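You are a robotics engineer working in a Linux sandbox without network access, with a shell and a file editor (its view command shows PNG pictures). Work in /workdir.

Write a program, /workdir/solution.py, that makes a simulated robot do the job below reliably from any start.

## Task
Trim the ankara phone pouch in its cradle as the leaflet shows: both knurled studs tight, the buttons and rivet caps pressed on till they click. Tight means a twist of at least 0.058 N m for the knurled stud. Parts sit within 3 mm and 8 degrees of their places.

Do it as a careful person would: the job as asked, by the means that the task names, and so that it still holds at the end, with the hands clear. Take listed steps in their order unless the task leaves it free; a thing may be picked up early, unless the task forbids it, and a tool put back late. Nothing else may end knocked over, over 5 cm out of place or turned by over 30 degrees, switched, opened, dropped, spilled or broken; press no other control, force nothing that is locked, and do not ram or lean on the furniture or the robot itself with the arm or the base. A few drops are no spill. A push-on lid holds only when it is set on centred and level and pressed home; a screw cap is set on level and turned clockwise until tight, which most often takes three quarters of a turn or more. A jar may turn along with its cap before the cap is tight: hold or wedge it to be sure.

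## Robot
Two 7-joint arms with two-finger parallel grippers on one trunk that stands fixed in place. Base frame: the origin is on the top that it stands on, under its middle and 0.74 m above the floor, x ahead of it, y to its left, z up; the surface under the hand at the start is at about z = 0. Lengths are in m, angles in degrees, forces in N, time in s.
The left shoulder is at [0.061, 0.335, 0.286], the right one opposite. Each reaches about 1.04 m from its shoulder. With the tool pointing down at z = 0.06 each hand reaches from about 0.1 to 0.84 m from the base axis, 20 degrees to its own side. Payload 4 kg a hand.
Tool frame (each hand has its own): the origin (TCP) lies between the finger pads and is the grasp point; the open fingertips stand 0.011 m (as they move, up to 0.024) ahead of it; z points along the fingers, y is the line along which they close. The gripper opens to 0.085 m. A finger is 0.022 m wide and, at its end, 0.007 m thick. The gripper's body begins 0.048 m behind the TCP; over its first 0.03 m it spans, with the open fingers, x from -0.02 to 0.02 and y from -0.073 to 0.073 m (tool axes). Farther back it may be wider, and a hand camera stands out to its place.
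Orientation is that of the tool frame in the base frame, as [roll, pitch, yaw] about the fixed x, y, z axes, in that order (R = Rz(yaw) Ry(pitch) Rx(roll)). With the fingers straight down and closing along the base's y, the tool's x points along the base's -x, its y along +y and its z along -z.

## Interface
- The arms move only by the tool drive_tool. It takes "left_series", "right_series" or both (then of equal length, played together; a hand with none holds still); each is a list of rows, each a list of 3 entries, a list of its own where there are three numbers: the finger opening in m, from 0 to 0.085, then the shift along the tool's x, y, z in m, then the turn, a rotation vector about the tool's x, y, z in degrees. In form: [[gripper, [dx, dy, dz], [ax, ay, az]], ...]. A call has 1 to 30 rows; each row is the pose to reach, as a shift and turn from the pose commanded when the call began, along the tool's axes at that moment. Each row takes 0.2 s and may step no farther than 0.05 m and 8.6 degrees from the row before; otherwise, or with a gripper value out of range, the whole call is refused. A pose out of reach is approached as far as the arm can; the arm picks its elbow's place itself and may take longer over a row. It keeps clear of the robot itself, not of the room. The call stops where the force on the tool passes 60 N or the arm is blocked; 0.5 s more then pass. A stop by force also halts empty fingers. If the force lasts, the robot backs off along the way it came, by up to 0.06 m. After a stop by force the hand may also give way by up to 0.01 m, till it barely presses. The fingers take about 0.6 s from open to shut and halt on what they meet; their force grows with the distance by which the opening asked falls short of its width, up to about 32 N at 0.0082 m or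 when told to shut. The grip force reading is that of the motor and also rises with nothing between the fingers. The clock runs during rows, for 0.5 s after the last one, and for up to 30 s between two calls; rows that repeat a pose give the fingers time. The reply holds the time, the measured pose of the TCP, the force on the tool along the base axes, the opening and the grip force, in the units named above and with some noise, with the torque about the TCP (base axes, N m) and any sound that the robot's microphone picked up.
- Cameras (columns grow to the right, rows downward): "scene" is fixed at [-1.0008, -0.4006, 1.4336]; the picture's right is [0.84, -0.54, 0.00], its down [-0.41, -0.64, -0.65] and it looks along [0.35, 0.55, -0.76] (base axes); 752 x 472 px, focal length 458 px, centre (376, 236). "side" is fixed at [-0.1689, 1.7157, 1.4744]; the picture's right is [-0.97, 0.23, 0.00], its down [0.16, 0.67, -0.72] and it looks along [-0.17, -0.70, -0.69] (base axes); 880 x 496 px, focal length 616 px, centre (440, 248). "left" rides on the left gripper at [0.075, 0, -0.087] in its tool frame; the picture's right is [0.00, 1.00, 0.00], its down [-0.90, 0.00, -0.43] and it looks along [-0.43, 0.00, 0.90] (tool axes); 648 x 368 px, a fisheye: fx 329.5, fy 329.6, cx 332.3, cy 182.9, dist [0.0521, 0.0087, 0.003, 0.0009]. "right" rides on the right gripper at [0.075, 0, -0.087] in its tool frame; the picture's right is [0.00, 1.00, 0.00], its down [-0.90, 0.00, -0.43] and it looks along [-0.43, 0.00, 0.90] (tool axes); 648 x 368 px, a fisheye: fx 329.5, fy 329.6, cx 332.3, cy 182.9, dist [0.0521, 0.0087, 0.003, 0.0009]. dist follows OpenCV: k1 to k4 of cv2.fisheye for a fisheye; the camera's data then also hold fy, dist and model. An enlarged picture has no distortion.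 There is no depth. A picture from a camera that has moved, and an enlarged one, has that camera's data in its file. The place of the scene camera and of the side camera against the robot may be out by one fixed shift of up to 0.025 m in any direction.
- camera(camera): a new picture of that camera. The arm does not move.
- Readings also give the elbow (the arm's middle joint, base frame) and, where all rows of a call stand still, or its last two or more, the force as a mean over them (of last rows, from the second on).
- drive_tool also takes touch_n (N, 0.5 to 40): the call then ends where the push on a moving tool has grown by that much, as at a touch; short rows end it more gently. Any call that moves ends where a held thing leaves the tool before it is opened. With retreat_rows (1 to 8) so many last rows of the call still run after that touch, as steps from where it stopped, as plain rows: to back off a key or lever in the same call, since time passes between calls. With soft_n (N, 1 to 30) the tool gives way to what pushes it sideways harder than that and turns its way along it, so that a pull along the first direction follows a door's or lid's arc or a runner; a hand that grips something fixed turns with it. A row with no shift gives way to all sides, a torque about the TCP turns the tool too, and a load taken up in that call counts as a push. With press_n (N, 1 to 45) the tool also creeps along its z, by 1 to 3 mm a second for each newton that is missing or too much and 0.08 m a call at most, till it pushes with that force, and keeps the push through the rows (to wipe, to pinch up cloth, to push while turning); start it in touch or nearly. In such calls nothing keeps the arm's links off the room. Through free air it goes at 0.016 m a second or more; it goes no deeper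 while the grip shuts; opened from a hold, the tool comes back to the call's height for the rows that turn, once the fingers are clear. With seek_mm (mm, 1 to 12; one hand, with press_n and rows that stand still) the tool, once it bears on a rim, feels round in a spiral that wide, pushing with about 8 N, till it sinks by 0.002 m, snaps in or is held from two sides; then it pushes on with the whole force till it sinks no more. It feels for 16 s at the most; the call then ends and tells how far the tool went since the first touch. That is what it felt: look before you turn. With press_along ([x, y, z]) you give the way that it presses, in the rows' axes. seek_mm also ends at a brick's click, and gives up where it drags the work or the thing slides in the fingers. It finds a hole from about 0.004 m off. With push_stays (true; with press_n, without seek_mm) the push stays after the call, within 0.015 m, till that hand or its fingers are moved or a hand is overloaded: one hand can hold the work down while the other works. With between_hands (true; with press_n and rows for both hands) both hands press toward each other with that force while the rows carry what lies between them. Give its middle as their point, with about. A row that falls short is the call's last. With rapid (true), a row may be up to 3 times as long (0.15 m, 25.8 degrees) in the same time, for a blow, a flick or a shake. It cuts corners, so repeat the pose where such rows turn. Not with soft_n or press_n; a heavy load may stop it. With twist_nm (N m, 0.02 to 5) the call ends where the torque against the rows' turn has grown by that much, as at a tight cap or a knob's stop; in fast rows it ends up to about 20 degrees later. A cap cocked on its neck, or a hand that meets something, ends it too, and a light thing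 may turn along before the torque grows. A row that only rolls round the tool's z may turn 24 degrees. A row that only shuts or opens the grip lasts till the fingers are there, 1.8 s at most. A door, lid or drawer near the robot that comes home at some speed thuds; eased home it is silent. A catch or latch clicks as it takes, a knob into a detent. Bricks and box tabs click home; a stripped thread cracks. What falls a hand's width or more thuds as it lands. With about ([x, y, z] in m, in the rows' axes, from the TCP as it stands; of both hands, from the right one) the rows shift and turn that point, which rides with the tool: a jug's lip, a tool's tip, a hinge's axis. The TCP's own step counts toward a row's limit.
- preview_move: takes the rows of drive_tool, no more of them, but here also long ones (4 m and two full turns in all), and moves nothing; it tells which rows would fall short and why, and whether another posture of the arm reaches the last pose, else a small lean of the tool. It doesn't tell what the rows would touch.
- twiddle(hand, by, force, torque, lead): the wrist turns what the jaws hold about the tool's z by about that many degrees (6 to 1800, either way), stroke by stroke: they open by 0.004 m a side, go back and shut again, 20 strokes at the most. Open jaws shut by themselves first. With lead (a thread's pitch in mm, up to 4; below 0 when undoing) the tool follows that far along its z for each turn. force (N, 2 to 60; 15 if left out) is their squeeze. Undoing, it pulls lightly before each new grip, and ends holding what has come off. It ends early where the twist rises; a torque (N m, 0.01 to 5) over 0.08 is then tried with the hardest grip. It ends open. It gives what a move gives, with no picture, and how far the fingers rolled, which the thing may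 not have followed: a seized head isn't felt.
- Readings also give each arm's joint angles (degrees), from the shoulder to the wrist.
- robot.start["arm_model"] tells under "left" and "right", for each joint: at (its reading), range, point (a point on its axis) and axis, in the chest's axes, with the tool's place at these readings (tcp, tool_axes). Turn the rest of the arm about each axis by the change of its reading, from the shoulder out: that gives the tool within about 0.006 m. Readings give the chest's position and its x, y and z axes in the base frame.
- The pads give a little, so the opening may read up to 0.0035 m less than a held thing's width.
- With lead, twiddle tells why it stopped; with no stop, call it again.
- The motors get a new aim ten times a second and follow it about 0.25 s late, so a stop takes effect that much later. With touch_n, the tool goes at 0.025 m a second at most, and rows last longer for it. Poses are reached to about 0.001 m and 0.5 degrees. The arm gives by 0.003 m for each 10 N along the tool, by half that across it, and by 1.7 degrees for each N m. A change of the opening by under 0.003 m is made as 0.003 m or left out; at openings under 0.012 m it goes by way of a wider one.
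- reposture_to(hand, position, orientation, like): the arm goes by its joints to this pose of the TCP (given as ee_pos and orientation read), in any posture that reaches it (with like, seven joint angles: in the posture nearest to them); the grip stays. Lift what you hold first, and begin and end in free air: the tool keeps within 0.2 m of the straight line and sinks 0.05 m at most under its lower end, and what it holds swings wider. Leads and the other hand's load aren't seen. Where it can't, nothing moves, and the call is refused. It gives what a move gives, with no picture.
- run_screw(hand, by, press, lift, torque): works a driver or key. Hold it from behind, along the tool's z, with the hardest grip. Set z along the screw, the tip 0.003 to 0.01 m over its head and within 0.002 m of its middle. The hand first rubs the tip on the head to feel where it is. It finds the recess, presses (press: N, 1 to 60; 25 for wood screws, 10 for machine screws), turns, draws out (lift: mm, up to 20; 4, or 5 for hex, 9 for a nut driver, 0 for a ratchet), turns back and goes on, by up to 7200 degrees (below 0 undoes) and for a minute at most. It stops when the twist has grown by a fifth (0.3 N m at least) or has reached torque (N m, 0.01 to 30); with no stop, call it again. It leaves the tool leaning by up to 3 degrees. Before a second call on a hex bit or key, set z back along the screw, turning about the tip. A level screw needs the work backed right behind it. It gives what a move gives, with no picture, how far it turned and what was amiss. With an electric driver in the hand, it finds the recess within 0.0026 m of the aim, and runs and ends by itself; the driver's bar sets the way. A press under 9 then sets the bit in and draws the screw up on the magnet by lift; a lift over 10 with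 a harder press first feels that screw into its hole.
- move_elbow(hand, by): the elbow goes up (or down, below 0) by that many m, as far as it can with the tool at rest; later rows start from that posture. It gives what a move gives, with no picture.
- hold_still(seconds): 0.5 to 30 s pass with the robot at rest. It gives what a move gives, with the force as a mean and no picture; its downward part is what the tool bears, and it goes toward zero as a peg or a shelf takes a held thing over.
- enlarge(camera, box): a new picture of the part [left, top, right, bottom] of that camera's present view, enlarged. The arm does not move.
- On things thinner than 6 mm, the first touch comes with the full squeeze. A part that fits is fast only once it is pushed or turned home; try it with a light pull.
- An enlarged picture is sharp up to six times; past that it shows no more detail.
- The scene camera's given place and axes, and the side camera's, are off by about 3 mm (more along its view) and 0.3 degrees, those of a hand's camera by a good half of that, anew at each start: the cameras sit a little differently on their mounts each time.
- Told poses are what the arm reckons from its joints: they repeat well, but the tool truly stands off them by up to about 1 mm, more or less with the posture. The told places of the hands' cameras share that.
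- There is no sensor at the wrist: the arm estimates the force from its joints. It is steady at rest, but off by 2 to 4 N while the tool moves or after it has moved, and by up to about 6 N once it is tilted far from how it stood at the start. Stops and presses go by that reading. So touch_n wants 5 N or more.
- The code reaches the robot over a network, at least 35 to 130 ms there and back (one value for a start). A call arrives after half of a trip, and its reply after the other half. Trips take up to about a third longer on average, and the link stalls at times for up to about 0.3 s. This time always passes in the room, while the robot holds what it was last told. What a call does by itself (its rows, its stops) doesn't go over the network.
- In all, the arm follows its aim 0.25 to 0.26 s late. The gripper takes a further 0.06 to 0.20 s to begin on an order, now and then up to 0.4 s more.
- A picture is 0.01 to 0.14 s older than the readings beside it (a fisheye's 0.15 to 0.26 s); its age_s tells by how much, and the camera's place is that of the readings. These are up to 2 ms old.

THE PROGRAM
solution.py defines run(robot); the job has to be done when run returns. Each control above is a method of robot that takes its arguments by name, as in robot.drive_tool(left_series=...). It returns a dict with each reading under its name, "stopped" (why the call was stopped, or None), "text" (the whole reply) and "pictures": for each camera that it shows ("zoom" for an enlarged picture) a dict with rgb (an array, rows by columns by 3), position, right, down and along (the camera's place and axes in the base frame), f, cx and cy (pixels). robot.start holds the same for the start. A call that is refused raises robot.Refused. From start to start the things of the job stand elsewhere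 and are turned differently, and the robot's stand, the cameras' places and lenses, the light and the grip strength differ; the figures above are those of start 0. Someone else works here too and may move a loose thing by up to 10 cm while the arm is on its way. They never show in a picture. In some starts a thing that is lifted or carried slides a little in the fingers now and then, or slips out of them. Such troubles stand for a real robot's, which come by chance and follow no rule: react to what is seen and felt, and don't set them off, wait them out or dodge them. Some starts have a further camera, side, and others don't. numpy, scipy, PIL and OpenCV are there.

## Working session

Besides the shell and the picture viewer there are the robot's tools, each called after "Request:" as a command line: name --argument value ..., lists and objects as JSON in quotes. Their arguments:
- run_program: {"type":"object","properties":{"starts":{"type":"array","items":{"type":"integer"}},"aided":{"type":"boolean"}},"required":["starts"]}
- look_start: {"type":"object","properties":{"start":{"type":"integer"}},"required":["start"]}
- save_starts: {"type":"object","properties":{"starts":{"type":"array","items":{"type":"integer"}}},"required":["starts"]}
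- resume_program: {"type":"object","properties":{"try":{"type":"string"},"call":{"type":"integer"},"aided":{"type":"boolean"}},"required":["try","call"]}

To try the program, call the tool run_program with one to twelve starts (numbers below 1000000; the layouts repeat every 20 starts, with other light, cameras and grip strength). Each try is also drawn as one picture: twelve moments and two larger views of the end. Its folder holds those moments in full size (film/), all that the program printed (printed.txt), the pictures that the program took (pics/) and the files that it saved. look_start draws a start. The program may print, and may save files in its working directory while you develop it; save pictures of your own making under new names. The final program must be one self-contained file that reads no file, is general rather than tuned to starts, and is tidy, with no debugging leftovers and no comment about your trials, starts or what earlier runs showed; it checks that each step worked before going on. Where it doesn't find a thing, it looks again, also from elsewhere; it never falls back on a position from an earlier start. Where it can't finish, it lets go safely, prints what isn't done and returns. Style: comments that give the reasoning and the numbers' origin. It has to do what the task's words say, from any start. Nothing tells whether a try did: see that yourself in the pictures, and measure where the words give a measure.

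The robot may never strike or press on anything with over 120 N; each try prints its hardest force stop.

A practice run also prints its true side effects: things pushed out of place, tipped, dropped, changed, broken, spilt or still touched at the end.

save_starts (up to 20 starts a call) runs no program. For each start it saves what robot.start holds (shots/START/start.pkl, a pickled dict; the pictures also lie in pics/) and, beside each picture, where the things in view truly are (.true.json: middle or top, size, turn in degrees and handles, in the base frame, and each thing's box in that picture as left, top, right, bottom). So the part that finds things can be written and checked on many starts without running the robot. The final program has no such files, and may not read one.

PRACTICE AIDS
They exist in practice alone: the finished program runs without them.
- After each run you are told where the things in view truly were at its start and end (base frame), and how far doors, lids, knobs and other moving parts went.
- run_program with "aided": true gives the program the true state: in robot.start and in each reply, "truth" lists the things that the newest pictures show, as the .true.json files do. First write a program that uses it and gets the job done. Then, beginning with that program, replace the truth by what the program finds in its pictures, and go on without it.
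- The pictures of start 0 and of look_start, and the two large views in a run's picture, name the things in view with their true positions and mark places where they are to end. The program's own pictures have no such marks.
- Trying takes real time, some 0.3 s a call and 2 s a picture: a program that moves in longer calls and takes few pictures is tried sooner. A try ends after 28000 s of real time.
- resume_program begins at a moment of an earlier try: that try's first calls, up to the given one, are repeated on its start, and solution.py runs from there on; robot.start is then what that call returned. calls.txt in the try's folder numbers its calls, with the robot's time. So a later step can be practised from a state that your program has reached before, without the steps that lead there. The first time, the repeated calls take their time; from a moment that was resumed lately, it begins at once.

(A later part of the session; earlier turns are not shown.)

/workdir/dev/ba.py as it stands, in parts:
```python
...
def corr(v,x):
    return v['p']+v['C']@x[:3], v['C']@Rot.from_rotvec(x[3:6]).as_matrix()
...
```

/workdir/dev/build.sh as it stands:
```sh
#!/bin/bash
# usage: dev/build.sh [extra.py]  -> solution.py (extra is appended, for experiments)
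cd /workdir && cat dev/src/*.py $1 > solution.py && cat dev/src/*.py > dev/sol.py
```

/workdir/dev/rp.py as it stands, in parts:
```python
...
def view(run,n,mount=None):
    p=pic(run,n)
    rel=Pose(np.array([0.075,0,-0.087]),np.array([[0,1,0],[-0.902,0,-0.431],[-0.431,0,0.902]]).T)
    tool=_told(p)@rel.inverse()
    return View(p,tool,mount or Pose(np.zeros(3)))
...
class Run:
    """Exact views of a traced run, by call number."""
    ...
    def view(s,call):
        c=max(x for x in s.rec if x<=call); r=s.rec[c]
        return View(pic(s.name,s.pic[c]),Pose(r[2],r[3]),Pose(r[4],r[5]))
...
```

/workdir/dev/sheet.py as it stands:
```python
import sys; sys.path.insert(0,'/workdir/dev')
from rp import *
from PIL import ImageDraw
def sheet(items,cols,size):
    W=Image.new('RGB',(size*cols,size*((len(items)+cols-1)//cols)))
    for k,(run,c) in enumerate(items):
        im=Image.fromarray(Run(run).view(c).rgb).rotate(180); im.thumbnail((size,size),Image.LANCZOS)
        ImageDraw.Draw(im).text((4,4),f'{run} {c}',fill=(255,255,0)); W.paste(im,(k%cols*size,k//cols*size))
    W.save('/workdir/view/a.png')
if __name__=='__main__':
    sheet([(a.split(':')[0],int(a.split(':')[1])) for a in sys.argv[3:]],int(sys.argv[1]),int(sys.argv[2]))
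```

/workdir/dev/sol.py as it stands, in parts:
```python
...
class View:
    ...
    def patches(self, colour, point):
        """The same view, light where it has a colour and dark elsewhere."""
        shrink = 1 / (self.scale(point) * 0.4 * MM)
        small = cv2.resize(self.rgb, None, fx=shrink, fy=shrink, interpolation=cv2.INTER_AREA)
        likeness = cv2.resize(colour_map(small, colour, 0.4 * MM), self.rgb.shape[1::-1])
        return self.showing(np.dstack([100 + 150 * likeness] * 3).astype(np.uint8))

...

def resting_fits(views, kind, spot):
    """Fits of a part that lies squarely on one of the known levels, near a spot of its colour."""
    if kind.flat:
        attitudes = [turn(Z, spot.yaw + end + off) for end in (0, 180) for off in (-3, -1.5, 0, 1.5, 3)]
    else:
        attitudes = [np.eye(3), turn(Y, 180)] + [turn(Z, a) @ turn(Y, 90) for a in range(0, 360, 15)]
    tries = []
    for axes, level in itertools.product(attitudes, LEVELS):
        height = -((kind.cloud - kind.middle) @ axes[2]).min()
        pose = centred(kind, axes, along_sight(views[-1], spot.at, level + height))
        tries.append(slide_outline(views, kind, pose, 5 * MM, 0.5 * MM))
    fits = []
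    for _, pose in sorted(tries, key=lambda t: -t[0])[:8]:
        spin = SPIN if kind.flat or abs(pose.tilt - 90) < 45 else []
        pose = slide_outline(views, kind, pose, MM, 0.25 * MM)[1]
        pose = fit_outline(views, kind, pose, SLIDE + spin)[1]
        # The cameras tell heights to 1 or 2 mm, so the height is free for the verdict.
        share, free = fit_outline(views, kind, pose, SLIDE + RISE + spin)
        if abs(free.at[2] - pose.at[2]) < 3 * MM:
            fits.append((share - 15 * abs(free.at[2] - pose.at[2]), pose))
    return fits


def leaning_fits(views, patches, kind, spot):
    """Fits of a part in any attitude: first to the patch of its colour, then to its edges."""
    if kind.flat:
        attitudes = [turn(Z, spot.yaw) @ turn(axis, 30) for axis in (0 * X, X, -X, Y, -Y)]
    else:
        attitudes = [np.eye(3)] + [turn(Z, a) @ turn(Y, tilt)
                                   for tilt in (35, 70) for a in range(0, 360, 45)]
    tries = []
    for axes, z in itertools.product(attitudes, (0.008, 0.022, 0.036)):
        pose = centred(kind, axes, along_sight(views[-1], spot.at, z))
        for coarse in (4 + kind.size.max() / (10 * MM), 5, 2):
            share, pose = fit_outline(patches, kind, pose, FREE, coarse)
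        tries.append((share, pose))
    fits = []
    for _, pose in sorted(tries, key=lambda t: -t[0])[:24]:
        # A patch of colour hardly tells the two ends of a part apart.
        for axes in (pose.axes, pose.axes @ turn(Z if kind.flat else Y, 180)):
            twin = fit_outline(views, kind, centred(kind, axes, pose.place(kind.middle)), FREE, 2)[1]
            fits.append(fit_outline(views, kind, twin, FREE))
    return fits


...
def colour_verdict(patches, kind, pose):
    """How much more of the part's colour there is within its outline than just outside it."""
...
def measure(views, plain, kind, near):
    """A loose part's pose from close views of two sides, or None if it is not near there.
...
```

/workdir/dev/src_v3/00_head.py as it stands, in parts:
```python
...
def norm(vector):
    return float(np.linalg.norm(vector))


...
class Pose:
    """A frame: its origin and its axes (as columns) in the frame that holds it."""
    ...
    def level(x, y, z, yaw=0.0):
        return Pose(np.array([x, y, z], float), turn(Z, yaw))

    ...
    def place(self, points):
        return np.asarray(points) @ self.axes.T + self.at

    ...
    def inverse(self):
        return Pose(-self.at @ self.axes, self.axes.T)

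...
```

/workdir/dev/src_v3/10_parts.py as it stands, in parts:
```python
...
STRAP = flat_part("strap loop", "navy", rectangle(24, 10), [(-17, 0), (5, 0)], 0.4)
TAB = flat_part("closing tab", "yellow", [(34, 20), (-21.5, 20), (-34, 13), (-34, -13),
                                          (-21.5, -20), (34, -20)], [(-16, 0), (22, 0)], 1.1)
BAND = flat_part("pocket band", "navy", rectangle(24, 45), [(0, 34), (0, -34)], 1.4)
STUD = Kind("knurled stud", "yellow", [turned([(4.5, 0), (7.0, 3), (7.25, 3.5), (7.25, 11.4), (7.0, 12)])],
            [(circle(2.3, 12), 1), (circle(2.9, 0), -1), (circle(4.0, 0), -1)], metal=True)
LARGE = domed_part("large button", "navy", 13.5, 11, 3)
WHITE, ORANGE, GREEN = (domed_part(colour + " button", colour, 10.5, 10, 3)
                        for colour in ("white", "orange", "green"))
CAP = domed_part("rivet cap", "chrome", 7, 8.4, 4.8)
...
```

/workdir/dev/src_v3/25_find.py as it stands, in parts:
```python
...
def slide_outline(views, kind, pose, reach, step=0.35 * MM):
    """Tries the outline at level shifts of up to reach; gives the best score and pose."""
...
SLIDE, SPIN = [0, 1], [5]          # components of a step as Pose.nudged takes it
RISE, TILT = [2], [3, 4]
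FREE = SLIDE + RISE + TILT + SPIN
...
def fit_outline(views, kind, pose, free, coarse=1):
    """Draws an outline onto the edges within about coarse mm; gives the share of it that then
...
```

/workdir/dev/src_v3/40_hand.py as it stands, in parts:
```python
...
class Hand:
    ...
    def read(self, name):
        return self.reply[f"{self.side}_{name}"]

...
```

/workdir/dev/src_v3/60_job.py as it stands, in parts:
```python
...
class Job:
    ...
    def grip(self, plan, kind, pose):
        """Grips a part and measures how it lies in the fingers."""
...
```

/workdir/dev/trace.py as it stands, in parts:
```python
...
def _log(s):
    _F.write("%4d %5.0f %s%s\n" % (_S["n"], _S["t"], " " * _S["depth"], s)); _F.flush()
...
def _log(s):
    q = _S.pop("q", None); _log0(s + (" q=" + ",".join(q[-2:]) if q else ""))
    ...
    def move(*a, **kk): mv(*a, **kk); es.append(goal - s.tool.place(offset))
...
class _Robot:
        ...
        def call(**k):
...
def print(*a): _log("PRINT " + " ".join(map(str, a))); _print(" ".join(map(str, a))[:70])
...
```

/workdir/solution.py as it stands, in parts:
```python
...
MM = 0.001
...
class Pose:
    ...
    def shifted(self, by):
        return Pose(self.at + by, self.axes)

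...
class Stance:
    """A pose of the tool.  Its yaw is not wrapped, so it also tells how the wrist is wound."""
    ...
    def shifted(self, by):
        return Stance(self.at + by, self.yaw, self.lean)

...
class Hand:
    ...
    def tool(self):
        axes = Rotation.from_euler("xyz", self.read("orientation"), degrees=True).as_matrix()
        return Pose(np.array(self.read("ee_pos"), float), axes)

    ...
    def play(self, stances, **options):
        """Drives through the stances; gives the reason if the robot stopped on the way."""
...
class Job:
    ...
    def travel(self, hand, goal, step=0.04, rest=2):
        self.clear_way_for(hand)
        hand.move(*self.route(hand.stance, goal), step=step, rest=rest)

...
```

View /workdir/view/a.png

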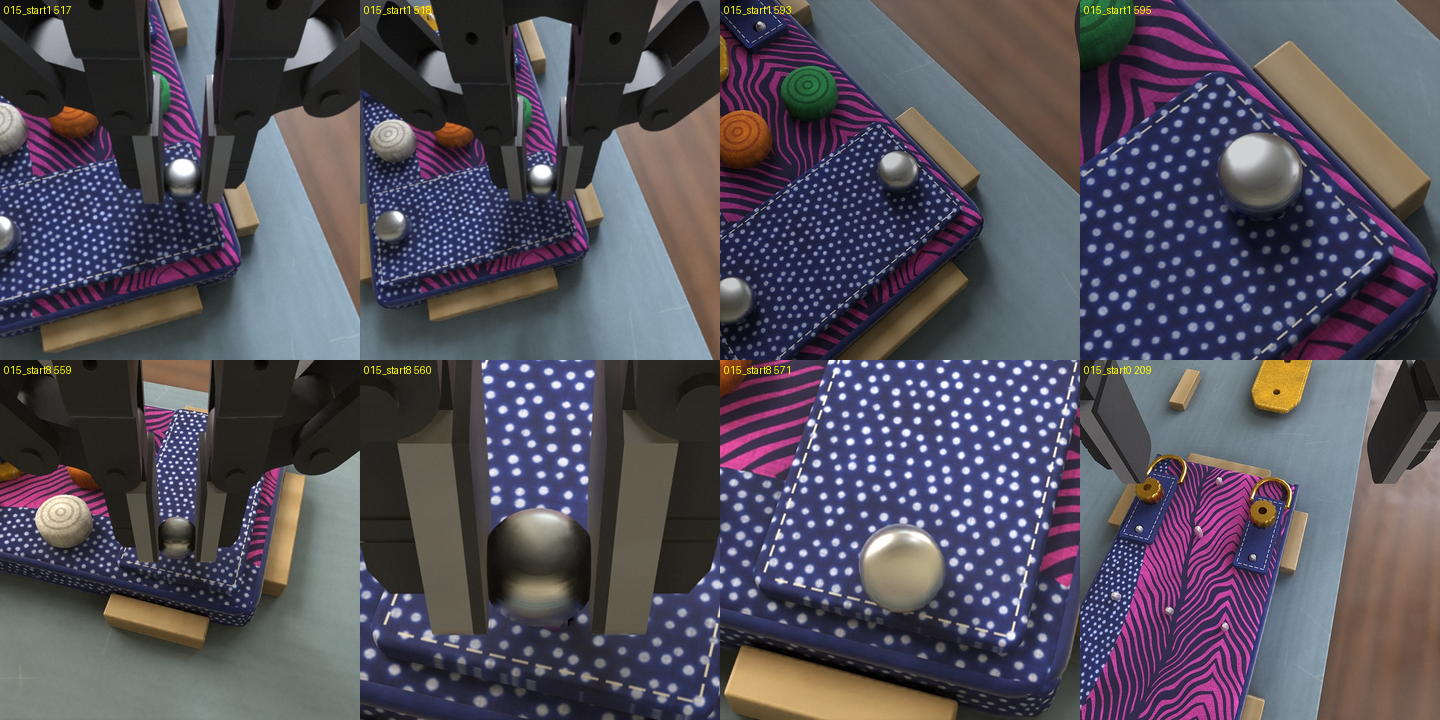

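```bash
cd /workdir && cat > dev/x_sink.py <<'E'
def _experiment(robot):
    job = Job(robot); rng = np.random.default_rng(0)
    for hand, at, yaw in ((job.left, (.336, .25, .10), -164), (job.right, (.287, .10, .10), -130)):
        hand.gap = 0.01
        job.travel(hand, Stance(np.array(at), yaw))
        for mode in ("plain", "plain", "plain", "fix", "fix", "fix", "half", "half", "half", "still"):
            goal = np.array(at) + np.r_[rng.normal(0, .004, 2), 0]
            hand.move(Stance(goal + np.r_[rng.normal(0, .003, 2), 0.002], yaw)); hand.move(Stance(goal, yaw), rest=1)
            es = []
            for i in range(8):
                e = goal - hand.tool.at; es.append(e[:2])
                g = {"plain": 0, "fix": 1.0, "half": 0.5, "still": 0}[mode]
                hand.play([hand.stance.shifted(np.r_[g * e[:2], -1.5 * MM * (mode != "still")])], touch_n=6)
            _log("%s %s %s" % (hand.side[0], mode, " ".join("%+.1f,%+.1f" % tuple(e * 1000) for e in es)))
E
dev/build.sh dev/trace.py; cat dev/x_sink.py >> solution.py; grep -ah "on_pins .* False" runs/015_*/trace.txt | awk '{print $4,$5}' | tr '\n' ' '; echo; for k in 0 2 6; do grep -a "locate True\|> screw\|> press\|> grip" runs/015_start$k/trace.txt | awk '/locate/{s=$5; gsub(/P\(/,"",s); split(s,a,","); if(n++ && ((a[1]-x)^2+(a[2]-y)^2>9)) print $1,last,s; x=a[1]; y=a[2]; last=""; next} {last=last" "$4}' | tr '\n' '|'; echo; done
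```

```text
knurled-35 0.007874 knurled-35 0.007408 white31 0.004318 green-31 0.004452 rivet34 0.004742 closing0 0.008292 closing0 0.007792 closing0 0.002777 pocket0 0.006556 rivet-34 0.005266 rivet-34 0.005152 rivet-34 0.005057 white31 0.003662 rivet34 0.005202 rivet-34 0.007276 rivet-34 0.005352 rivet-34 0.004146 rivet-34 0.007854 knurled35 0.0083 rivet34 0.005362 rivet34 0.004997 rivet-34 0.003923 rivet-34 0.007625 rivet-34 0.00683 rivet-34 0.00683 rivet-34 0.00683 rivet-34 0.004794 knurled35 0.008297 closing0 0.007374 closing0 0.00734 closing0 0.002522 rivet34 0.00463 rivet34 0.004612 rivet-34 0.004295 rivet-34 0.004786 white31 0.004569 white31 0.004093 rivet-34 0.004818 rivet-34 0.004723 rivet-34 inf rivet-34 0.005103 rivet-34 0.004639 rivet-34 0.005813 closing0 0.003301 green-31 0.004524 rivet-34 0.004554 rivet-34 0.006922 white31 0.004213 orange0 0.003833 orange0 0.00405 orange0 0.004642 orange0 0.003932 green-31 0.004068 rivet-34 0.007081 rivet-34 0.007413 rivet-34 0.007413 rivet-34 0.004902 rivet-34 0.006242 rivet-34 0.007264 rivet-34 0.003992 closing0 0.01229 closing0 0.01058 rivet34 0.005713 
245  300.8,141.1,27.1|
280  298.9,154.1,26.9|493  297.1,150.8,27.3|
450  291.5,158.0,27.1|
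```

Request:
run_program --starts '[8]' --aided true

```text
start 8: the program ran to its end; ended at 171 s after 204 calls; force stops 0; side effects: none; picture: runs/016_start8/film.png
truly, at the start (base frame, m): dotted pocket band middle [0.377, 0.44, 0.019], turned -90.0 degrees; yellow closing tab middle [0.287, 0.059, 0.019], turned -90.0 degrees; strap loop middle [0.362, 0.076, 0.019], turned -90.0 degrees; strap loop middle [0.362, -0.019, 0.019], turned -90.0 degrees; knurled stud middle [0.41, 0.145, 0.015], turned -8.0 degrees; knurled stud middle [0.184, 0.033, 0.006], turned -14.0 degrees; rivet cap middle [0.407, 0.515, 0.021], turned -90.0 degrees; rivet cap middle [0.352, 0.515, 0.021], turned -90.0 degrees; large button middle [0.287, -0.015, 0.023], turned -90.0 degrees; green covered button middle [0.272, 0.46, 0.022], turned -90.0 degrees; orange covered button middle [0.272, 0.515, 0.022], turned -90.0 degrees; white covered button middle [0.272, 0.405, 0.022], turned -90.0 degrees; stiffened phone pouch middle [0.302, 0.25, 0.025], turned -90.0 degrees; pouch work board middle [0.342, 0.25, 0.01], turned -90.0 degrees; pouch leaflet middle [0.598, 0.34, 0.133], turned -88.0 degrees
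truly, at the end (base frame, m): dotted pocket band middle [0.377, 0.44, 0.019], turned -90.0 degrees; yellow closing tab middle [0.287, 0.059, 0.019], turned -90.0 degrees; strap loop middle [0.362, 0.076, 0.019], turned -90.0 degrees; strap loop middle [0.362, -0.019, 0.019], turned -90.0 degrees; knurled stud middle [0.41, 0.145, 0.015], turned -8.0 degrees; knurled stud middle [0.184, 0.033, 0.006], turned -14.0 degrees; rivet cap middle [0.407, 0.515, 0.021], turned -90.0 degrees; rivet cap middle [0.352, 0.515, 0.021], turned -90.0 degrees; large button middle [0.287, -0.015, 0.023], turned -90.0 degrees; green covered button middle [0.272, 0.46, 0.022], turned -90.0 degrees; orange covered button middle [0.272, 0.515, 0.022], turned -90.0 degrees; white covered button middle [0.272, 0.405, 0.022], turned -90.0 degrees; stiffened phone pouch middle [0.302, 0.25, 0.025], turned -90.0 degrees; pouch work board middle [0.342, 0.25, 0.01], turned -90.0 degrees; folded green pouch middle [0.26, 0.85, 0.009], turned -86.0 degrees; pouch leaflet middle [0.598, 0.34, 0.133], turned -88.0 degrees
```

```bash
cd /workdir && cat $(ls -d runs/016_*)/trace.txt | cut -c11-
```

```text
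 l plain -0.2,-0.1 -0.7,-0.1 -0.3,-0.0 -0.1,+0.1 -0.3,+0.1 -0.2,-0.0 +0.0,+0.1 -0.4,+0.1
 l plain -0.7,-0.6 -0.2,-0.4 -0.2,-0.3 -0.3,-0.5 -0.5,-0.2 -0.5,-0.3 -0.5,-0.5 -0.7,-0.4
 l plain -0.6,+0.5 -0.3,+0.4 -0.2,+0.4 -0.0,+0.2 -0.4,-0.6 -0.7,+0.0 -0.3,+0.2 -0.5,+0.0
 l fix -0.4,-0.1 -0.0,-0.2 -0.2,-0.2 +0.4,-0.1 -0.3,+0.3 +0.1,+0.1 +0.3,+0.3 -0.1,+0.2
 l fix -0.4,+0.1 +0.1,+0.2 -0.5,-0.7 -0.1,+0.4 +0.5,+0.0 -0.3,+0.2 -0.3,-0.9 -0.2,+0.0
 l fix -0.9,+0.8 +0.2,-0.6 +0.4,+0.1 -0.0,+0.1 -0.2,+0.1 -0.2,+0.2 -0.0,-0.0 +0.3,+0.1
 l half -0.8,-0.0 +0.0,-0.0 -0.4,+0.1 +0.2,+0.2 +0.2,-0.0 +0.3,+0.2 +0.0,+0.2 +0.1,+0.3
 l half -0.3,-0.2 -0.2,+0.1 +0.5,-0.2 -0.2,-0.2 -0.1,-0.0 -0.3,+0.2 -0.4,-0.0 -0.0,+0.2
 l half -0.0,+0.3 -0.4,+0.4 +0.2,+0.2 -0.1,-0.8 -0.0,+0.3 +0.2,+0.2 +0.1,+0.1 -0.2,+0.2
 l still -0.0,+0.2 -0.1,+0.2 -0.1,+0.2 -0.1,+0.2 -0.1,+0.2 -0.1,+0.2 -0.1,+0.2 -0.1,+0.2
 r plain -0.4,+0.1 -0.2,+0.1 -0.1,+0.4 -0.1,+0.4 -0.1,+0.4 -0.1,+0.7 -0.3,+0.3 -0.1,+0.5
 r plain -0.3,+0.1 -0.1,+0.2 -0.3,+0.7 -0.3,+0.5 +0.1,+0.3 -0.2,+0.1 -0.3,+0.2 -0.1,+0.3
 r plain +0.2,-0.0 +0.1,+0.1 +0.3,+0.2 +0.4,+0.3 +0.1,-0.2 +0.2,+0.1 +0.3,+0.3 +0.4,+0.2
 r fix +0.6,+0.4 -0.6,-0.7 -0.1,+0.7 -0.3,-0.3 +0.7,-0.5 -0.6,-0.2 +0.8,+0.7 -0.7,-0.4
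 r fix +0.3,+0.1 -0.3,+0.3 -0.5,-0.1 +1.0,-0.3 -0.5,+0.1 -0.4,-0.0 +0.6,-0.3 -0.6,-0.1
 r fix -0.1,-0.2 -0.2,-0.2 +1.0,+0.3 -0.9,+0.3 +0.1,+0.0 -0.2,-0.8 +0.1,+0.2 +0.4,+0.2
 r half -0.4,-0.4 +0.7,+0.3 +0.0,+0.1 -0.1,-0.1 +0.1,+0.3 +0.1,+0.2 +0.0,+0.1 -0.3,-0.1
 r half -0.2,-0.5 -0.2,-0.2 +0.5,+0.4 +0.0,+0.1 +0.1,+0.1 +0.1,+0.3 -0.2,-0.2 -0.2,+0.1
 r half -0.1,-0.2 +0.1,-0.1 +0.0,-0.1 +0.1,-0.1 +0.1,+0.3 +0.1,-0.1 -0.3,-0.1 -0.5,-0.4
 r still +0.3,-0.6 +0.2,-0.6 +0.2,-0.6 +0.2,-0.6 +0.2,-0.6 +0.2,-0.6 +0.2,-0.6 +0.2,-0.6
```

```bash
cd /workdir && dev/build.sh && cat > /tmp/t7.py <<'E'
import sys,re,collections; sys.path.insert(0,'/workdir/dev')
from rp import *
K={'pocket':BAND,'strap':STRAP,'closing':TAB,'knurled':STUD,'large':LARGE,'white':WHITE,'orange':ORANGE,'green':GREEN,'rivet':CAP}
rows=collections.defaultdict(list)
for k in (0,1,2,3,4,5,6,7,8,12,18):
    R=Run(f'015_start{k}'); cur=None; line=[]
    for l in R.trace:
        g=re.match(r'\s*(\d+)\s+\d+\s+refit  ([LR]) (\w+) .*\) (0.00\d+) -> P\(([-\d.]+),([-\d.]+),([-\d.]+) y([-\d.]+) t',l)
        if g:
            kind=K[g[3]]; p=Pose.level(*(float(g[i])*MM for i in(5,6,7)),float(g[8])); v=R.view(int(g[1]))
            q=p
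            for _ in range(3): s,q=fit_outline([v],kind,q,SLIDE+RISE+(SPIN if kind.flat else []))
            dz=(q.at[2]-p.at[2])/MM
            if g[4]=='0.0045': cur=dict(kind=g[3],hand=g[2],a=dz,h=[],k=k)
            elif g[4]=='0.002': cur['b']=dz
            else: cur.setdefault('c',dz)
        g=re.search(r'locate True P\([-\d.]+,[-\d.]+,([-\d.]+)',l)
        if g and cur and 'b' in cur: cur.setdefault('pz',float(g[1])-27)
        g=re.search(r'on_pins \S+ ([-\d.e]+) -> (\w+)',l)
        if g and cur and 'c' in cur: cur['h'].append((float(g[1])/MM,g[2]))
        if '> fasten' in l and cur:
            rows[cur['kind']].append(cur); cur=None
for kind,rs in rows.items():
    if kind=='rivet': rs=[r for r in rs if r['h']][:14]
    A=np.array([[r['a'],r['b'],r['c'],r['pz'],r['h'][-1][0],r['h'][0][1]=='False'] for r in rs if 'c' in r and r['h']])
    print(kind,len(A),'mean',A.mean(0).round(2),'sd',A.std(0).round(2),'corr(b,h)%.2f (a,h)%.2f (pz,h)%.2f'%(np.corrcoef(A[:,1],A[:,4])[0,1],np.corrcoef(A[:,0],A[:,4])[0,1],np.corrcoef(A[:,3],A[:,4])[0,1]))
    if kind in('closing','white','knurled'): print('   ',' | '.join('%d%s %.1f %.1f %.1f pz%.1f h%.1f%s'%(r['k'],r['hand'],r['a'],r['b'],r['c'],r['pz'],r['h'][-1][0],' MISS' if r['h'][0][1]=='False' else '') for r in rs[:11] if 'c' in r))
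E
python3 /tmp/t7.py; grep -a -A22 "> set_down  . closing" runs/015_start0/trace.txt | cut -c12-200 | sed 's/TRUE.*q=/q=/' | head -22
```

```text
strap 22 mean [-0.01  0.   -0.03 -0.03  0.07  0.  ] sd [0.19 0.19 0.31 0.18 0.28 0.  ] corr(b,h)-0.03 (a,h)-0.30 (pz,h)-0.61
knurled 22 mean [-0.57 -1.42 -1.58 -0.13  4.06  0.14] sd [0.66 0.81 1.09 0.18 0.8  0.34] corr(b,h)-0.18 (a,h)0.18 (pz,h)-0.27
    0R -1.1 -2.3 -4.4 pz-0.2 h4.5 | 0R -0.8 -0.8 -0.3 pz-0.1 h0.6 MISS | 1L -0.8 -0.0 -0.2 pz0.3 h3.8 | 1R -1.2 -0.6 -1.4 pz0.1 h3.8 | 2L -0.2 -1.3 -0.7 pz0.0 h4.3 MISS | 2R -0.6 -2.5 -2.2 pz-0.3 h4.2 | 3L -0.4 -1.3 -1.5 pz-0.3 h4.5 | 3R 0.8 -1.9 -2.8 pz-0.1 h4.4 | 4R 0.3 -2.4 -2.3 pz-0.1 h4.0 | 4L -1.1 -1.4 -0.8 pz-0.1 h3.9 | 5R -0.1 -2.2 -3.1 pz-0.2 h4.1
closing 11 mean [-0.34 -0.33 -0.19 -0.15  0.77  0.36] sd [0.26 0.69 0.78 0.24 0.7  0.48] corr(b,h)0.40 (a,h)0.06 (pz,h)0.07
    0L -0.0 -0.7 -0.3 pz-0.2 h0.4 | 1L -0.0 1.8 0.2 pz0.4 h1.8 MISS | 2L -0.3 -0.2 0.6 pz0.0 h-0.8 MISS | 3L -0.7 -0.4 0.1 pz0.0 h1.0 | 4L -0.2 -0.4 0.5 pz-0.3 h0.6 MISS | 5L -0.9 -0.7 -0.4 pz-0.6 h0.9 | 6L -0.1 -0.7 -0.5 pz0.0 h0.8 | 7L -0.2 -0.5 -2.4 pz-0.3 h1.9 MISS | 8L -0.5 -0.7 -0.4 pz-0.1 h0.2 | 12L -0.4 -0.9 0.4 pz-0.2 h0.9 | 18L -0.5 -0.3 0.2 pz-0.3 h0.9
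large 11 mean [ 0.09 -0.2  -0.26 -0.24  1.54  0.  ] sd [0.29 0.24 0.26 0.2  0.26 0.  ] corr(b,h)-0.71 (a,h)-0.21 (pz,h)-0.59
white 11 mean [ 0.19 -0.15  0.02 -0.04  1.21  0.36] sd [0.22 0.26 0.3  0.19 0.47 0.48] corr(b,h)-0.23 (a,h)0.11 (pz,h)0.07
    0R 0.3 -0.0 -0.1 pz-0.1 h0.9 MISS | 1R 0.2 0.1 0.3 pz0.2 h0.6 | 2R 0.4 -0.3 -0.0 pz-0.1 h1.4 | 3R 0.4 -0.1 0.1 pz0.2 h2.5 MISS | 4R 0.1 0.4 0.6 pz-0.1 h0.8 | 5R 0.3 0.1 0.1 pz-0.2 h1.2 | 6R 0.1 -0.4 0.3 pz0.0 h1.3 MISS | 7L -0.2 -0.4 0.1 pz0.1 h1.1 | 8L 0.0 -0.4 -0.5 pz-0.2 h1.0 | 12R 0.5 -0.3 -0.3 pz0.2 h0.9 MISS | 18R -0.2 -0.2 -0.3 pz-0.4 h1.4
orange 11 mean [-0.41 -0.64 -0.25 -0.18  1.35  0.09] sd [0.28 0.26 0.87 0.26 0.44 0.29] corr(b,h)-0.01 (a,h)-0.65 (pz,h)-0.79
green 11 mean [ 0.04 -0.37 -0.38 -0.1   1.42  0.27] sd [0.38 0.36 0.39 0.17 0.28 0.45] corr(b,h)0.09 (a,h)-0.15 (pz,h)-0.71
pocket 11 mean [-0.08 -0.08 -0.17 -0.12  0.7   0.09] sd [0.2  0.38 0.33 0.3  0.82 0.29] corr(b,h)-0.58 (a,h)0.11 (pz,h)-0.74
rivet 14 mean [ 0.99  2.74 -3.06  0.09  2.06  0.36] sd [1.52 3.5  3.36 0.25 1.31 0.48] corr(b,h)-0.10 (a,h)0.06 (pz,h)-0.10
 > set_down  L closing0 S(302.7,88.9,45.1 y-179 l0)
  hold L -> None gap 68.0 F 15 W [0.7, -0.2, 2.0] held [-0.0, -0.8, 14.9]
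  locate True P(303.8,142.7,26.8 y-88.7 t0.0)
  refit  L closing P(302.5,89.7,43.6 y-88.8 t0.2) 0.0025 -> P(302.4,89.8,43.6 y-88.7 t0.2)  q=0.73
  settle l [0.2, 0.1, 1.0] [-0.1, -0.8, -0.4] [-0.6, 0.6, -0.3] [0.4, 0.1, -0.2]
  hold L -> None gap 68.0 F 16 W [2.2, 1.7, 2.4] held [-0.1, -1.0, 14.9]
  on_pins closing0 0.0003565 -> True
 > fasten  closing0 L
   locate True P(303.5,142.6,26.6 y-88.7 t0.0)
   seam_fit V closing P(304.7,88.6,26.6 y-88.7 t0.0) -> 0.2231
  height_on_pins  L closing0 -> 0  TRUE [303, 88, 29] y-89.0 t0
  on_pins closing0 0 -> True
> fit  large0
 > inspect  large [288.0, -124.0, 21.0]
  measure [V,V] [V,V] large [288.0, -124.0, 21.0] -> P(288.9,-122.4,17.0 y0.0 t0.0)  q=0.66,0.44
 inspect  -> P(288.9,-122.4,17.0 y0.0 t0.0)
 plan  large0 P(288.9,-122.4,17.0 y0.0 t0.0) -> Plan(0.0 left S(288.9,-122.4,40.9 y-165 l0) S(304.3,104.6,54.5 y-164 l0) a0) cpu1.8
 > grip  Plan(0.0 left S(288.9,-122.4,40.9 y-165 l0) S(304.3,104.6,54.5 y-164 l0) a0) large P(288.9,-122.4,17.0 y0.0 t0.0)
  refit  L large P(288.9,-122.4,17.0 y0.0 t0.0) 0.0045 -> P(290.9,-122.3,17.0 y0.0 t0.0)  q=0.91
  hold L -> None gap 26.0 F 12 W [-0.3, -1.8, 2.2] held [0.4, 0.0, 19.2]
  refit  L large P(290.9,-122.4,17.0 y-0.0 t0.0) 0.002 -> P(290.9,-122.6,17.0 y-0.0 t0.0)  q=0.83
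 > set_down  L large0 S(304.3,104.6,54.5 y-164 l0)
```

```bash
cd /workdir && cat > /tmp/t8.py <<'E'
import re,glob
for f in sorted(glob.glob('/workdir/runs/015_*/trace.txt')):
    L=open(f,errors='ignore').read().splitlines(); k=f.split('start')[1].split('/')[0]; n=0
    for i,l in enumerate(L):
        if '> fit  rivet-34' in l: break
        g=re.search(r'on_pins (\S+) ([-\d.e]+) -> False',l)
        if g and 'hold' in L[i-1]:
            W=re.search(r'hold (.) .*W (\[.*?\]) held (\[.*?\])',L[i-1]); st=re.findall(r'\[.*?\]',L[i-2])[-1] if 'settle' in L[i-2] else ''
            nxt=[x for x in L[i+1:i+12] if 'on_pins' in x or 'seek' in x][:1]
            print(k,W[1],g[1][:7],'h%.1f'%(float(g[2])*1000),'W',W[2].replace(' ',''),'held',W[3].replace(' ',''),'set',st.replace(' ',''))
E
python3 /tmp/t8.py | head -40
```

```text
0 R knurled h7.9 W [1.1,1.9,-0.3] held [-0.0,-0.2,20.8] set [-0.2,-0.3,0.4]
0 R knurled h7.4 W [0.4,-0.3,-4.7] held [-0.3,-0.1,20.8] set [0.5,0.1,0.1]
0 R white31 h4.3 W [0.5,0.7,-1.5] held [0.2,-0.3,19.8] set 
0 R green-3 h4.5 W [1.5,0.9,-1.1] held [-1.0,-0.4,19.0] set [-0.0,-0.6,0.3]
0 L rivet34 h4.7 W [0.4,-0.1,1.5] held [-0.7,0.4,21.0] set [-0.1,0.6,0.5]
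1 L closing h8.3 W [0.1,-1.5,-0.6] held [-2.1,2.3,15.7] set [-0.3,-0.4,0.4]
1 L closing h7.8 W [-0.7,-1.6,0.2] held [-1.8,1.6,15.7] set 
1 L pocket0 h6.6 W [0.7,0.2,-0.6] held [-0.6,1.9,19.9] set [-0.7,0.4,0.2]
12 R white31 h3.7 W [-0.8,-0.3,-1.3] held [0.1,0.6,19.2] set 
12 L rivet34 h5.2 W [0.2,-0.2,0.8] held [-1.1,-0.5,20.0] set 
18 L knurled h8.3 W [1.6,0.8,-1.6] held [-0.0,1.4,20.4] set [-0.6,0.6,-0.3]
18 L rivet34 h5.4 W [-0.7,0.3,4.1] held [-0.6,0.9,20.5] set [-0.9,0.2,-0.6]
18 L rivet34 h5.0 W [-1.8,0.9,1.1] held [-1.3,1.2,20.5] set [0.5,0.3,0.2]
2 L knurled h8.3 W [-0.6,0.4,-0.4] held [0.4,-0.8,20.2] set [-0.3,-0.3,1.1]
2 L closing h7.4 W [-0.1,1.3,0.2] held [-0.8,-1.3,15.7] set 
2 L closing h7.3 W [-0.8,1.3,0.6] held [-1.0,-1.6,15.7] set 
2 L rivet34 h4.6 W [-1.1,0.0,-0.6] held [-1.6,-1.1,20.1] set 
2 L rivet34 h4.6 W [-1.1,-0.4,0.5] held [-1.5,-1.0,20.1] set 
3 R white31 h4.6 W [1.3,1.1,1.0] held [-0.2,0.5,19.5] set 
3 R white31 h4.1 W [0.9,-0.3,0.8] held [-0.2,0.5,19.5] set 
4 L closing h3.3 W [-0.2,1.0,-1.4] held [-0.2,1.1,15.1] set [-0.3,-0.4,-0.0]
4 R green-3 h4.5 W [2.1,-1.1,0.6] held [0.4,0.1,19.5] set 
6 R white31 h4.2 W [-0.9,-0.3,0.7] held [-1.0,0.1,20.5] set [0.5,-0.3,-0.3]
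6 L orange0 h3.8 W [0.3,-0.4,0.8] held [-2.2,-0.9,19.4] set 
6 L orange0 h4.0 W [0.6,0.4,0.7] held [-1.5,-1.1,19.4] set 
6 L orange0 h3.9 W [0.2,0.4,2.2] held [-1.9,-0.8,19.4] set [0.2,0.7,0.1]
6 R green-3 h4.1 W [-1.6,-0.7,0.3] held [-0.3,0.2,18.7] set [0.4,-0.2,0.3]
7 L closing h12.3 W [-0.3,-1.7,0.6] held [1.7,1.1,14.1] set [0.2,-0.3,-0.1]
7 L closing h10.6 W [2.4,1.0,3.6] held [0.7,-0.9,14.1] set 
7 L rivet34 h5.7 W [1.1,0.7,-0.3] held [-1.4,0.2,19.8] set [-0.8,-0.6,-0.3]
```

```bash
cd /workdir && cat > /tmp/t9.py <<'E'
import sys,re,collections; sys.path.insert(0,'/workdir/dev')
from rp import *
K={'pocket':BAND,'strap':STRAP,'closing':TAB,'large':LARGE,'white':WHITE,'orange':ORANGE,'green':GREEN}
def free(v,kind,p):
    tries=[slide_outline([v],kind,p.shifted(dz*MM*Z),3*MM) for dz in (-4,-3,-2,-1,0,1,2)]
    fits=[]
    for _,q in sorted(tries,key=lambda t:-t[0])[:3]:
        for c in (1.5,1,1): s,q=fit_outline([v],kind,q,FREE if kind.flat else SLIDE+RISE+TILT,c)
        fits.append((s,q))
    return max(fits,key=lambda t:t[0])
allr=collections.defaultdict(list)
for k in (0,1,2,3,4,5,6,7,8,12,18):
    R=Run(f'015_start{k}')
    for l in R.trace:
        g=re.match(r'\s*(\d+)\s+\d+\s+refit  ([LR]) (\w+) P\(([-\d.]+),([-\d.]+),([-\d.]+) y([-\d.]+) t.*\) (0.00\d+) ->',l)
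        if g and g[3] in K and g[8]!='0.0045':
            kind=K[g[3]]; p=Pose.level(*(float(g[i])*MM for i in(4,5,6)),float(g[7])); v=R.view(int(g[1]))
            s,q=free(v,kind,p); h=v.tool.inverse()@q
            if g[8]=='0.002': h0=h; s0=s; first=True; d=(h.place(kind.middle)-(v.tool.inverse()@p).place(kind.middle))/MM; tag='grip'
            elif first: first=False; d=(h.place(kind.middle)-h0.place(kind.middle))/MM; tag='carry'
            else: continue
            allr[g[3],tag].append([*d,q.tilt,s])
            if norm(d)>1.3 or q.tilt>(3 if kind.flat else 6): print(k,g[1],g[2],g[3],tag,d.round(1),'tilt %.1f share %.2f'%(q.tilt,s))
for k,v in allr.items(): print(k,'med',np.median(v,0).round(2),'mad',(1.5*np.median(abs(v-np.median(v,0)),0)).round(2))
E
python3 /tmp/t9.py
```

```text
0 58 R strap grip [-0.5 -0.7  1.1] tilt 1.2 share 0.95
0 82 R strap grip [-0.9 -0.6  0.9] tilt 1.3 share 0.94
0 300 L closing grip [ 0.7 -0.4 -1.2] tilt 0.6 share 0.84
0 323 L closing grip [-0.1 -0.9  1.4] tilt 0.7 share 0.81
0 432 L orange grip [-1.3 -0.   1.6] tilt 2.2 share 0.92
1 255 L closing grip [-0.6  1.5 -1.6] tilt 0.8 share 0.85
1 372 L orange grip [-0.7  1.3  0.8] tilt 1.6 share 0.91
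1 447 L pocket grip [-0.2  1.2 -0.7] tilt 1.9 share 0.66
2 58 R strap grip [-1.  -0.4  1.1] tilt 1.2 share 0.95
2 381 L orange grip [-0.9 -1.   1.3] tilt 1.6 share 0.94
3 86 R strap grip [-1.1  0.4  1.1] tilt 1.3 share 0.93
3 312 L closing grip [-0.9  1.9  0.3] tilt 3.8 share 0.78
3 316 L closing carry [ 0.6 -0.5 -0.8] tilt 3.4 share 0.83
3 341 L large grip [-0.2  1.6  0.1] tilt 0.5 share 0.83
3 413 L orange grip [-1.1  1.9  1.3] tilt 1.8 share 0.91
3 488 L pocket grip [0.3 1.6 0.1] tilt 0.4 share 0.73
4 67 R strap grip [-0.8  0.3  1.2] tilt 1.2 share 0.81
4 71 R strap carry [-1.  -0.1  1.2] tilt 2.5 share 0.80
4 101 R strap carry [-0.8  0.1  1.4] tilt 1.9 share 0.75
4 261 L closing grip [-0.8  0.6  1.2] tilt 2.4 share 0.78
4 369 L orange grip [-1.5  0.6  2.2] tilt 3.1 share 0.93
4 409 R green carry [-0.3 -0.1  1.4] tilt 0.5 share 0.82
5 271 L closing grip [-0.2  1.5  1. ] tilt 1.2 share 0.87
5 304 L large grip [-0.4  1.4  0.6] tilt 1.1 share 0.85
5 375 L orange grip [-1.4  1.1  2.1] tilt 1.7 share 0.90
5 407 L green grip [-1.3  1.4  1.9] tilt 1.7 share 0.90
5 442 L pocket grip [0.1 1.2 0.6] tilt 0.8 share 0.66
6 255 L closing grip [-1.  -1.4  0.3] tilt 3.6 share 0.81
6 259 L closing carry [0.3 0.1 0. ] tilt 3.7 share 0.73
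6 318 R white grip [ 1.1 -0.6  0.7] tilt 1.8 share 0.95
6 384 L orange grip [-0.7 -1.4  1.2] tilt 1.4 share 0.91
6 388 L orange carry [-0.1  0.3 -2.3] tilt 3.5 share 0.89
6 517 L pocket grip [ 0.2 -1.3 -0.4] tilt 1.8 share 0.70
7 65 R strap grip [-0.6 -0.6  1.4] tilt 1.3 share 0.79
7 69 R strap carry [-1.   0.2  2. ] tilt 2.9 share 0.76
7 91 R strap grip [-0.6 -0.3  1.3] tilt 1.2 share 0.80
7 261 L closing carry [-0.2  0.3  1.9] tilt 0.3 share 0.80
7 332 L white grip [-1.1  0.3  2. ] tilt 3.2 share 0.90
7 368 L orange grip [-0.6  0.6  1. ] tilt 1.4 share 0.90
8 380 L white grip [-2.8  0.4  4.1] tilt 3.4 share 0.94
8 472 L green grip [-2.   0.6  2.6] tilt 2.3 share 0.96
12 63 R strap carry [-1.   0.4  1.7] tilt 2.5 share 0.76
12 89 R strap grip [-0.9 -0.1  1.3] tilt 1.2 share 0.83
12 265 L closing grip [ 0.  -0.7 -0.3] tilt 3.6 share 0.83
12 269 L closing carry [ 0.2  0.4 -0.2] tilt 3.6 share 0.82
12 372 L orange grip [-0.9 -1.   1.4] tilt 1.7 share 0.89
18 62 R strap grip [-1.1  0.6  1.6] tilt 1.3 share 0.83
18 308 L large grip [-0.5  1.1  1.5] tilt 0.5 share 0.85
18 326 L large grip [ 3.5  1.2 -0.5] tilt 1.1 share 0.91
18 418 L orange grip [-1.6  1.1  1.7] tilt 1.9 share 0.91
18 488 L pocket grip [-0.4  1.3  0.1] tilt 1.6 share 0.70
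('strap', 'grip') med [-0.62  0.15  1.    1.23  0.85] mad [0.24 0.43 0.2  0.11 0.1 ]
('strap', 'carry') med [-0.34  0.06  0.54  1.61  0.82] mad [0.55 0.14 0.62 0.52 0.07]
('closing', 'grip') med [-0.27 -0.03  0.28  1.38  0.83] mad [0.39 1.45 0.85 1.24 0.03]
('closing', 'carry') med [-0.02  0.13 -0.18  1.81  0.8 ] mad [0.36 0.19 0.3  1.15 0.04]
('large', 'grip') med [-0.13  0.71  0.25  0.49  0.84] mad [0.3  0.86 0.32 0.44 0.01]
('large', 'carry') med [ 0.04 -0.1   0.1   0.9   0.87] mad [0.18 0.2  0.32 0.27 0.01]
('white', 'grip') med [-0.19  0.32  0.28  1.08  0.92] mad [0.65 0.53 0.54 0.47 0.03]
('white', 'carry') med [-0.01  0.09 -0.1   0.94  0.92] mad [0.22 0.32 0.27 0.31 0.04]
('orange', 'grip') med [-0.93  0.61  1.32  1.69  0.91] mad [0.51 0.98 0.48 0.37 0.02]
('orange', 'carry') med [ 0.06  0.07 -0.03  2.18  0.9 ] mad [0.23 0.06 0.23 0.31 0.02]
('green', 'grip') med [-0.09  0.15  0.25  1.22  0.91] mad [0.29 0.55 0.39 0.69 0.02]
('green', 'carry') med [ 0.09  0.05 -0.07  1.26  0.9 ] mad [0.29 0.14 0.2  0.56 0.03]
('pocket', 'grip') med [-0.06  0.26  0.13  1.13  0.7 ] mad [0.27 1.42 0.36 0.84 0.04]
('pocket', 'carry') med [-0.03  0.03  0.12  0.99  0.58] mad [0.43 0.23 0.35 0.61 0.03]
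```

```bash
cd /workdir
for k in 1 3 6 18; do awk '/fit  rivet-34/{f=1} f' runs/015_start$k/trace.txt | grep -a "measure\|plan \|!! grip\|!! set" | sed 's/\[V,V\] \[V,V\] rivet//; s/y-*[0-9.]* t/t/g; s/ cpu[0-9.]*//; s/q=.*//; s/  */ /g' | cut -c1-150 | sed -n '3,9p'; echo; done; grep -ah "BENCH" runs/015_*/trace.txt | grep -a " plan " | grep -av rivet | cut -c12-170
```

```text
 518 1037 !! set_down Trouble: the pouch's print is not recognised
 564 1087 measure [268.4, 207.2, 35.1] -> None TRUE [417, 210, 13] t0 [338, 209, 35] t0 
 569 1095 measure [410.4, 206.2, 21.0] -> P(416.2,207.6,9.0 t0.0) TRUE [417, 210, 13] t0 [338, 209, 35] t0 
 571 1106 plan rivet-34 P(416.2,207.6,9.0 t0.0) -> Plan(0.0 right S(416.2,207.6,34.7 y-135 l0) S(268.4,207.2,56.5 y-135 l0) a0)
 628 1166 measure [270.1, 208.5, 35.3] -> P(266.0,207.8,38.0 t90.0) TRUE [270, 209, 37] t0 [338, 209, 35] t0 
 630 1174 plan rivet-34 P(266.0,207.8,38.0 t90.0) -> Plan(19.0 right S(278.8,207.7,58.9 y-180 l-30) S(417.9,69.5,61.1 y-85 l60) a-3 BENCH)
 636 1185 !! grip Trouble: the rivet cap is not in the fingers

 560 1088 !! set_down Trouble: the pouch's print is not recognised
 606 1138 measure [269.6, 205.6, 35.7] -> None TRUE [419, 207, 13] t0 [338, 207, 35] t0
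 611 1142 measure [413.2, 200.2, 21.0] -> P(418.8,204.9,9.0 t0.0) TRUE [419, 207, 13] t0 [338, 207, 35] t0 
 613 1152 plan rivet-34 P(418.8,204.9,9.0 t0.0) -> Plan(0.0 right S(418.8,204.9,34.7 y-135 l0) S(269.6,205.6,57.1 y-135 l0) a0)
 696 1249 measure [267.8, 204.5, 35.5] -> P(266.7,209.6,38.0 t90.0) TRUE [270, 211, 38] t33 [335, 206, 35] t0 
 698 1257 plan rivet-34 P(266.7,209.6,38.0 t90.0) -> Plan(19.9 right S(278.7,205.1,58.9 y-201 l-30) S(417.0,67.4,61.1 y-85 l60) a-3 BENCH)
 704 1268 !! grip Trouble: the rivet cap is not in the fingers

 587 1178 !! set_down Trouble: the pouch's print is not recognised
 633 1229 measure [260.1, 217.4, 35.0] -> None TRUE [406, 218, 13] t0 [329, 216, 35] t0
 638 1234 measure [398.6, 210.2, 21.0] -> P(406.3,218.5,9.0 t0.0) TRUE [406, 218, 13] t0 [329, 216, 35] t0 
 640 1246 plan rivet-34 P(406.3,218.5,9.0 t0.0) -> Plan(0.0 right S(406.3,218.5,34.7 y-135 l0) S(260.1,217.4,56.5 y-135 l0) a0)
 702 1312 measure [259.1, 216.3, 34.8] -> P(257.8,218.7,38.0 t90.0) TRUE [261, 217, 37] t0 [329, 216, 35] t0 
 703 1312 plan rivet-34 P(257.8,218.7,38.0 t90.0) -> Plan(19.0 left S(270.2,215.6,58.9 y-194 l-30) S(391.4,9.8,61.1 y-125 l60) a-3 BENCH)
 709 1325 !! grip Trouble: the rivet cap is not in the fingers

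 566 1097 !! set_down Trouble: the pouch's print is not recognised
 613 1146 measure [269.7, 205.2, 34.5] -> None TRUE [416, 206, 13] t0 [337, 206, 35] t0
 618 1151 measure [410.5, 202.9, 21.0] -> P(417.2,204.9,9.0 t0.0) TRUE [416, 206, 13] t0 [337, 206, 35] t0 
 620 1160 plan rivet-34 P(417.2,204.9,9.0 t0.0) -> Plan(0.0 right S(417.2,204.9,34.7 y-135 l0) S(269.7,205.2,56.0 y-135 l0) a0)
 683 1223 measure [271.4, 207.9, 35.4] -> P(268.1,208.0,38.0 t90.0) TRUE [270, 208, 37] t0 [339, 207, 35] t0 
 685 1231 plan rivet-34 P(268.1,208.0,38.0 t90.0) -> Plan(19.0 right S(280.5,204.9,58.9 y-194 l-30) S(418.0,67.5,61.1 y-85 l60) a-3 BENCH)
 690 1240 !! grip Trouble: the rivet cap is not in the fingers

 plan  closing0 P(287.6,-48.6,15.1 y-89.5 t1.7) -> Plan(12.7 left S(287.7,-48.6,32.6 y-180 l0) S(413.5,145.5,63.4 y-185 l0) a0 BENCH)
 plan  large0 P(288.9,-115.5,17.8 y-169.9 t2.0) -> Plan(12.8 left S(288.7,-115.6,42.5 y-170 l0) S(414.8,210.4,72.2 y-185 l0) a0 BENCH) cpu2.7
 plan  large0 P(413.0,209.5,8.3 y-41.2 t35.1) -> Plan(33.0 left S(416.0,208.6,31.2 y-196 l0) S(404.3,205.5,69.1 y-155 l30) a0 BENCH)
 plan  white31 P(272.3,304.4,17.2 y-3.5 t10.2) -> Plan(14.6 right S(271.8,297.6,43.2 y-94 l20) S(403.3,143.5,69.5 y-145 l30) a0 BENCH) cpu2.2
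 plan  white31 P(271.2,403.8,18.6 y93.5 t1.8) -> Plan(14.1 left S(274.8,403.0,45.3 y-191 l-10) S(414.7,316.1,72.0 y-125 l-15) a0 BENCH)
 plan  green-31 P(271.1,458.4,17.9 y-129.6 t4.0) -> Plan(13.3 left S(274.5,457.8,44.2 y-190 l-10) S(417.4,314.0,72.0 y-125 l-15) a0 BENCH) cpu1.6
```

```bash
cd /workdir && cat > dev/t_meas.py <<'E'
"""Replays the inspections of traced runs: python3 dev/t_meas.py RUNGLOB [all]"""
import sys,re,glob; sys.path.insert(0,'/workdir/dev')
from rp import *
import sol
K={'pocket':BAND,'strap':STRAP,'closing':TAB,'knurled':STUD,'large':LARGE,'white':WHITE,'orange':ORANGE,'green':GREEN,'rivet':CAP}
Q={}
for fn in('resting_fits','leaning_fits'):
    def w(*a,f=getattr(sol,fn),fn=fn):
        Q[fn]=f(*a); return Q[fn]
    setattr(sol,fn,w)
for d in sorted(glob.glob('/workdir/runs/'+sys.argv[1])):
    R=Run(os.path.basename(d))
    for l in R.trace:
        g=re.match(r'\s*(\d+)\s+\d+\s+measure \S+ \S+ (\w+) \[(.*?)\] -> (P\(.*? t([\d.]+)\)|None)',l)
        if not g or (len(sys.argv)<3 and (g[5] in('0.0',None) or g[2]=='rivet')): continue
        c=int(g[1]); cs=sorted(x for x in R.rec if x<=c)[-2:]; vs=[R.view(x) for x in cs]; kind=K[g[2]]
        near=np.array(eval(g[3]))*MM; p=sol.measure(vs,vs,kind,near)
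        pa=[v.patches(kind.colour,near) for v in vs]
        print(d[-8:],c,g[2],g[4],'now',p and ((p.at*1000).round(1),round(p.tilt,1)),' '.join('%s %s'%(n[:4],[(round(s,2),round(colour_verdict(pa,kind,q),2),round(q.at[2]*1000,1),round(q.tilt)) for s,q in sorted(Q[n],key=lambda t:-t[0])[:2]]) for n in Q).replace('np.float64',''))
E
python3 dev/t_meas.py '015_*' | cut -c1-260
```

```text
5_start0 289 closing P(287.6,-48.6,15.1 y-89.5 t1.7) now (array([287.6, -48.6,  15.1]), 1.7) rest [((0.55), 0.98, (17.0), 0), ((0.54), 0.98, (17.0), 0)] lean [(0.74, 0.99, (15.1), 2), (0.74, 0.99, (15.1), 2)]
_start18 298 large P(288.9,-115.5,17.8 y-169.9 t2.0) now (array([ 288.9, -115.5,   17.8]), 2.0) rest [((0.67), 0.97, (17.0), 0), ((0.61), 0.97, (28.0), 180)] lean [(0.81, 0.97, (17.8), 2), (0.8, 0.97, (17.8), 2)]
_start18 319 large P(413.0,209.5,8.3 y-41.2 t35.1) now (array([413. , 209.5,   8.2]), 34.5) rest [((0.52), 0.98, (9.0), 0), ((0.47), 0.97, (20.0), 180)] lean [(0.69, 0.98, (8.2), 35), (0.69, 0.98, (8.3), 36)]
5_start6 309 white P(272.3,304.4,17.2 y-3.5 t10.2) now (array([272.3, 304.4,  17.2]), 10.2) rest [((0.49), 0.77, (19.5), 90), ((0.43), 0.89, (17.0), 0)] lean [(0.72, 0.89, (17.2), 10), (0.71, 0.89, (17.2), 10)]
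5_start8 373 white P(271.2,403.8,18.6 y93.5 t1.8) now (array([271.2, 403.7,  18.6]), 2.4) rest [((0.74), 0.86, (17.0), 0), ((0.68), 0.84, (27.0), 180)] lean [(0.92, 0.87, (18.6), 2), (0.78, 0.85, (19.1), 42)]
5_start8 465 green P(271.1,458.4,17.9 y-129.6 t4.0) now (array([271.1, 458.4,  17.9]), 4.0) rest [((0.83), 1.0, (17.0), 0), ((0.75), 1.0, (27.0), 180)] lean [(0.98, 1.0, (17.9), 4), (0.98, 1.0, (17.9), 4)]
```

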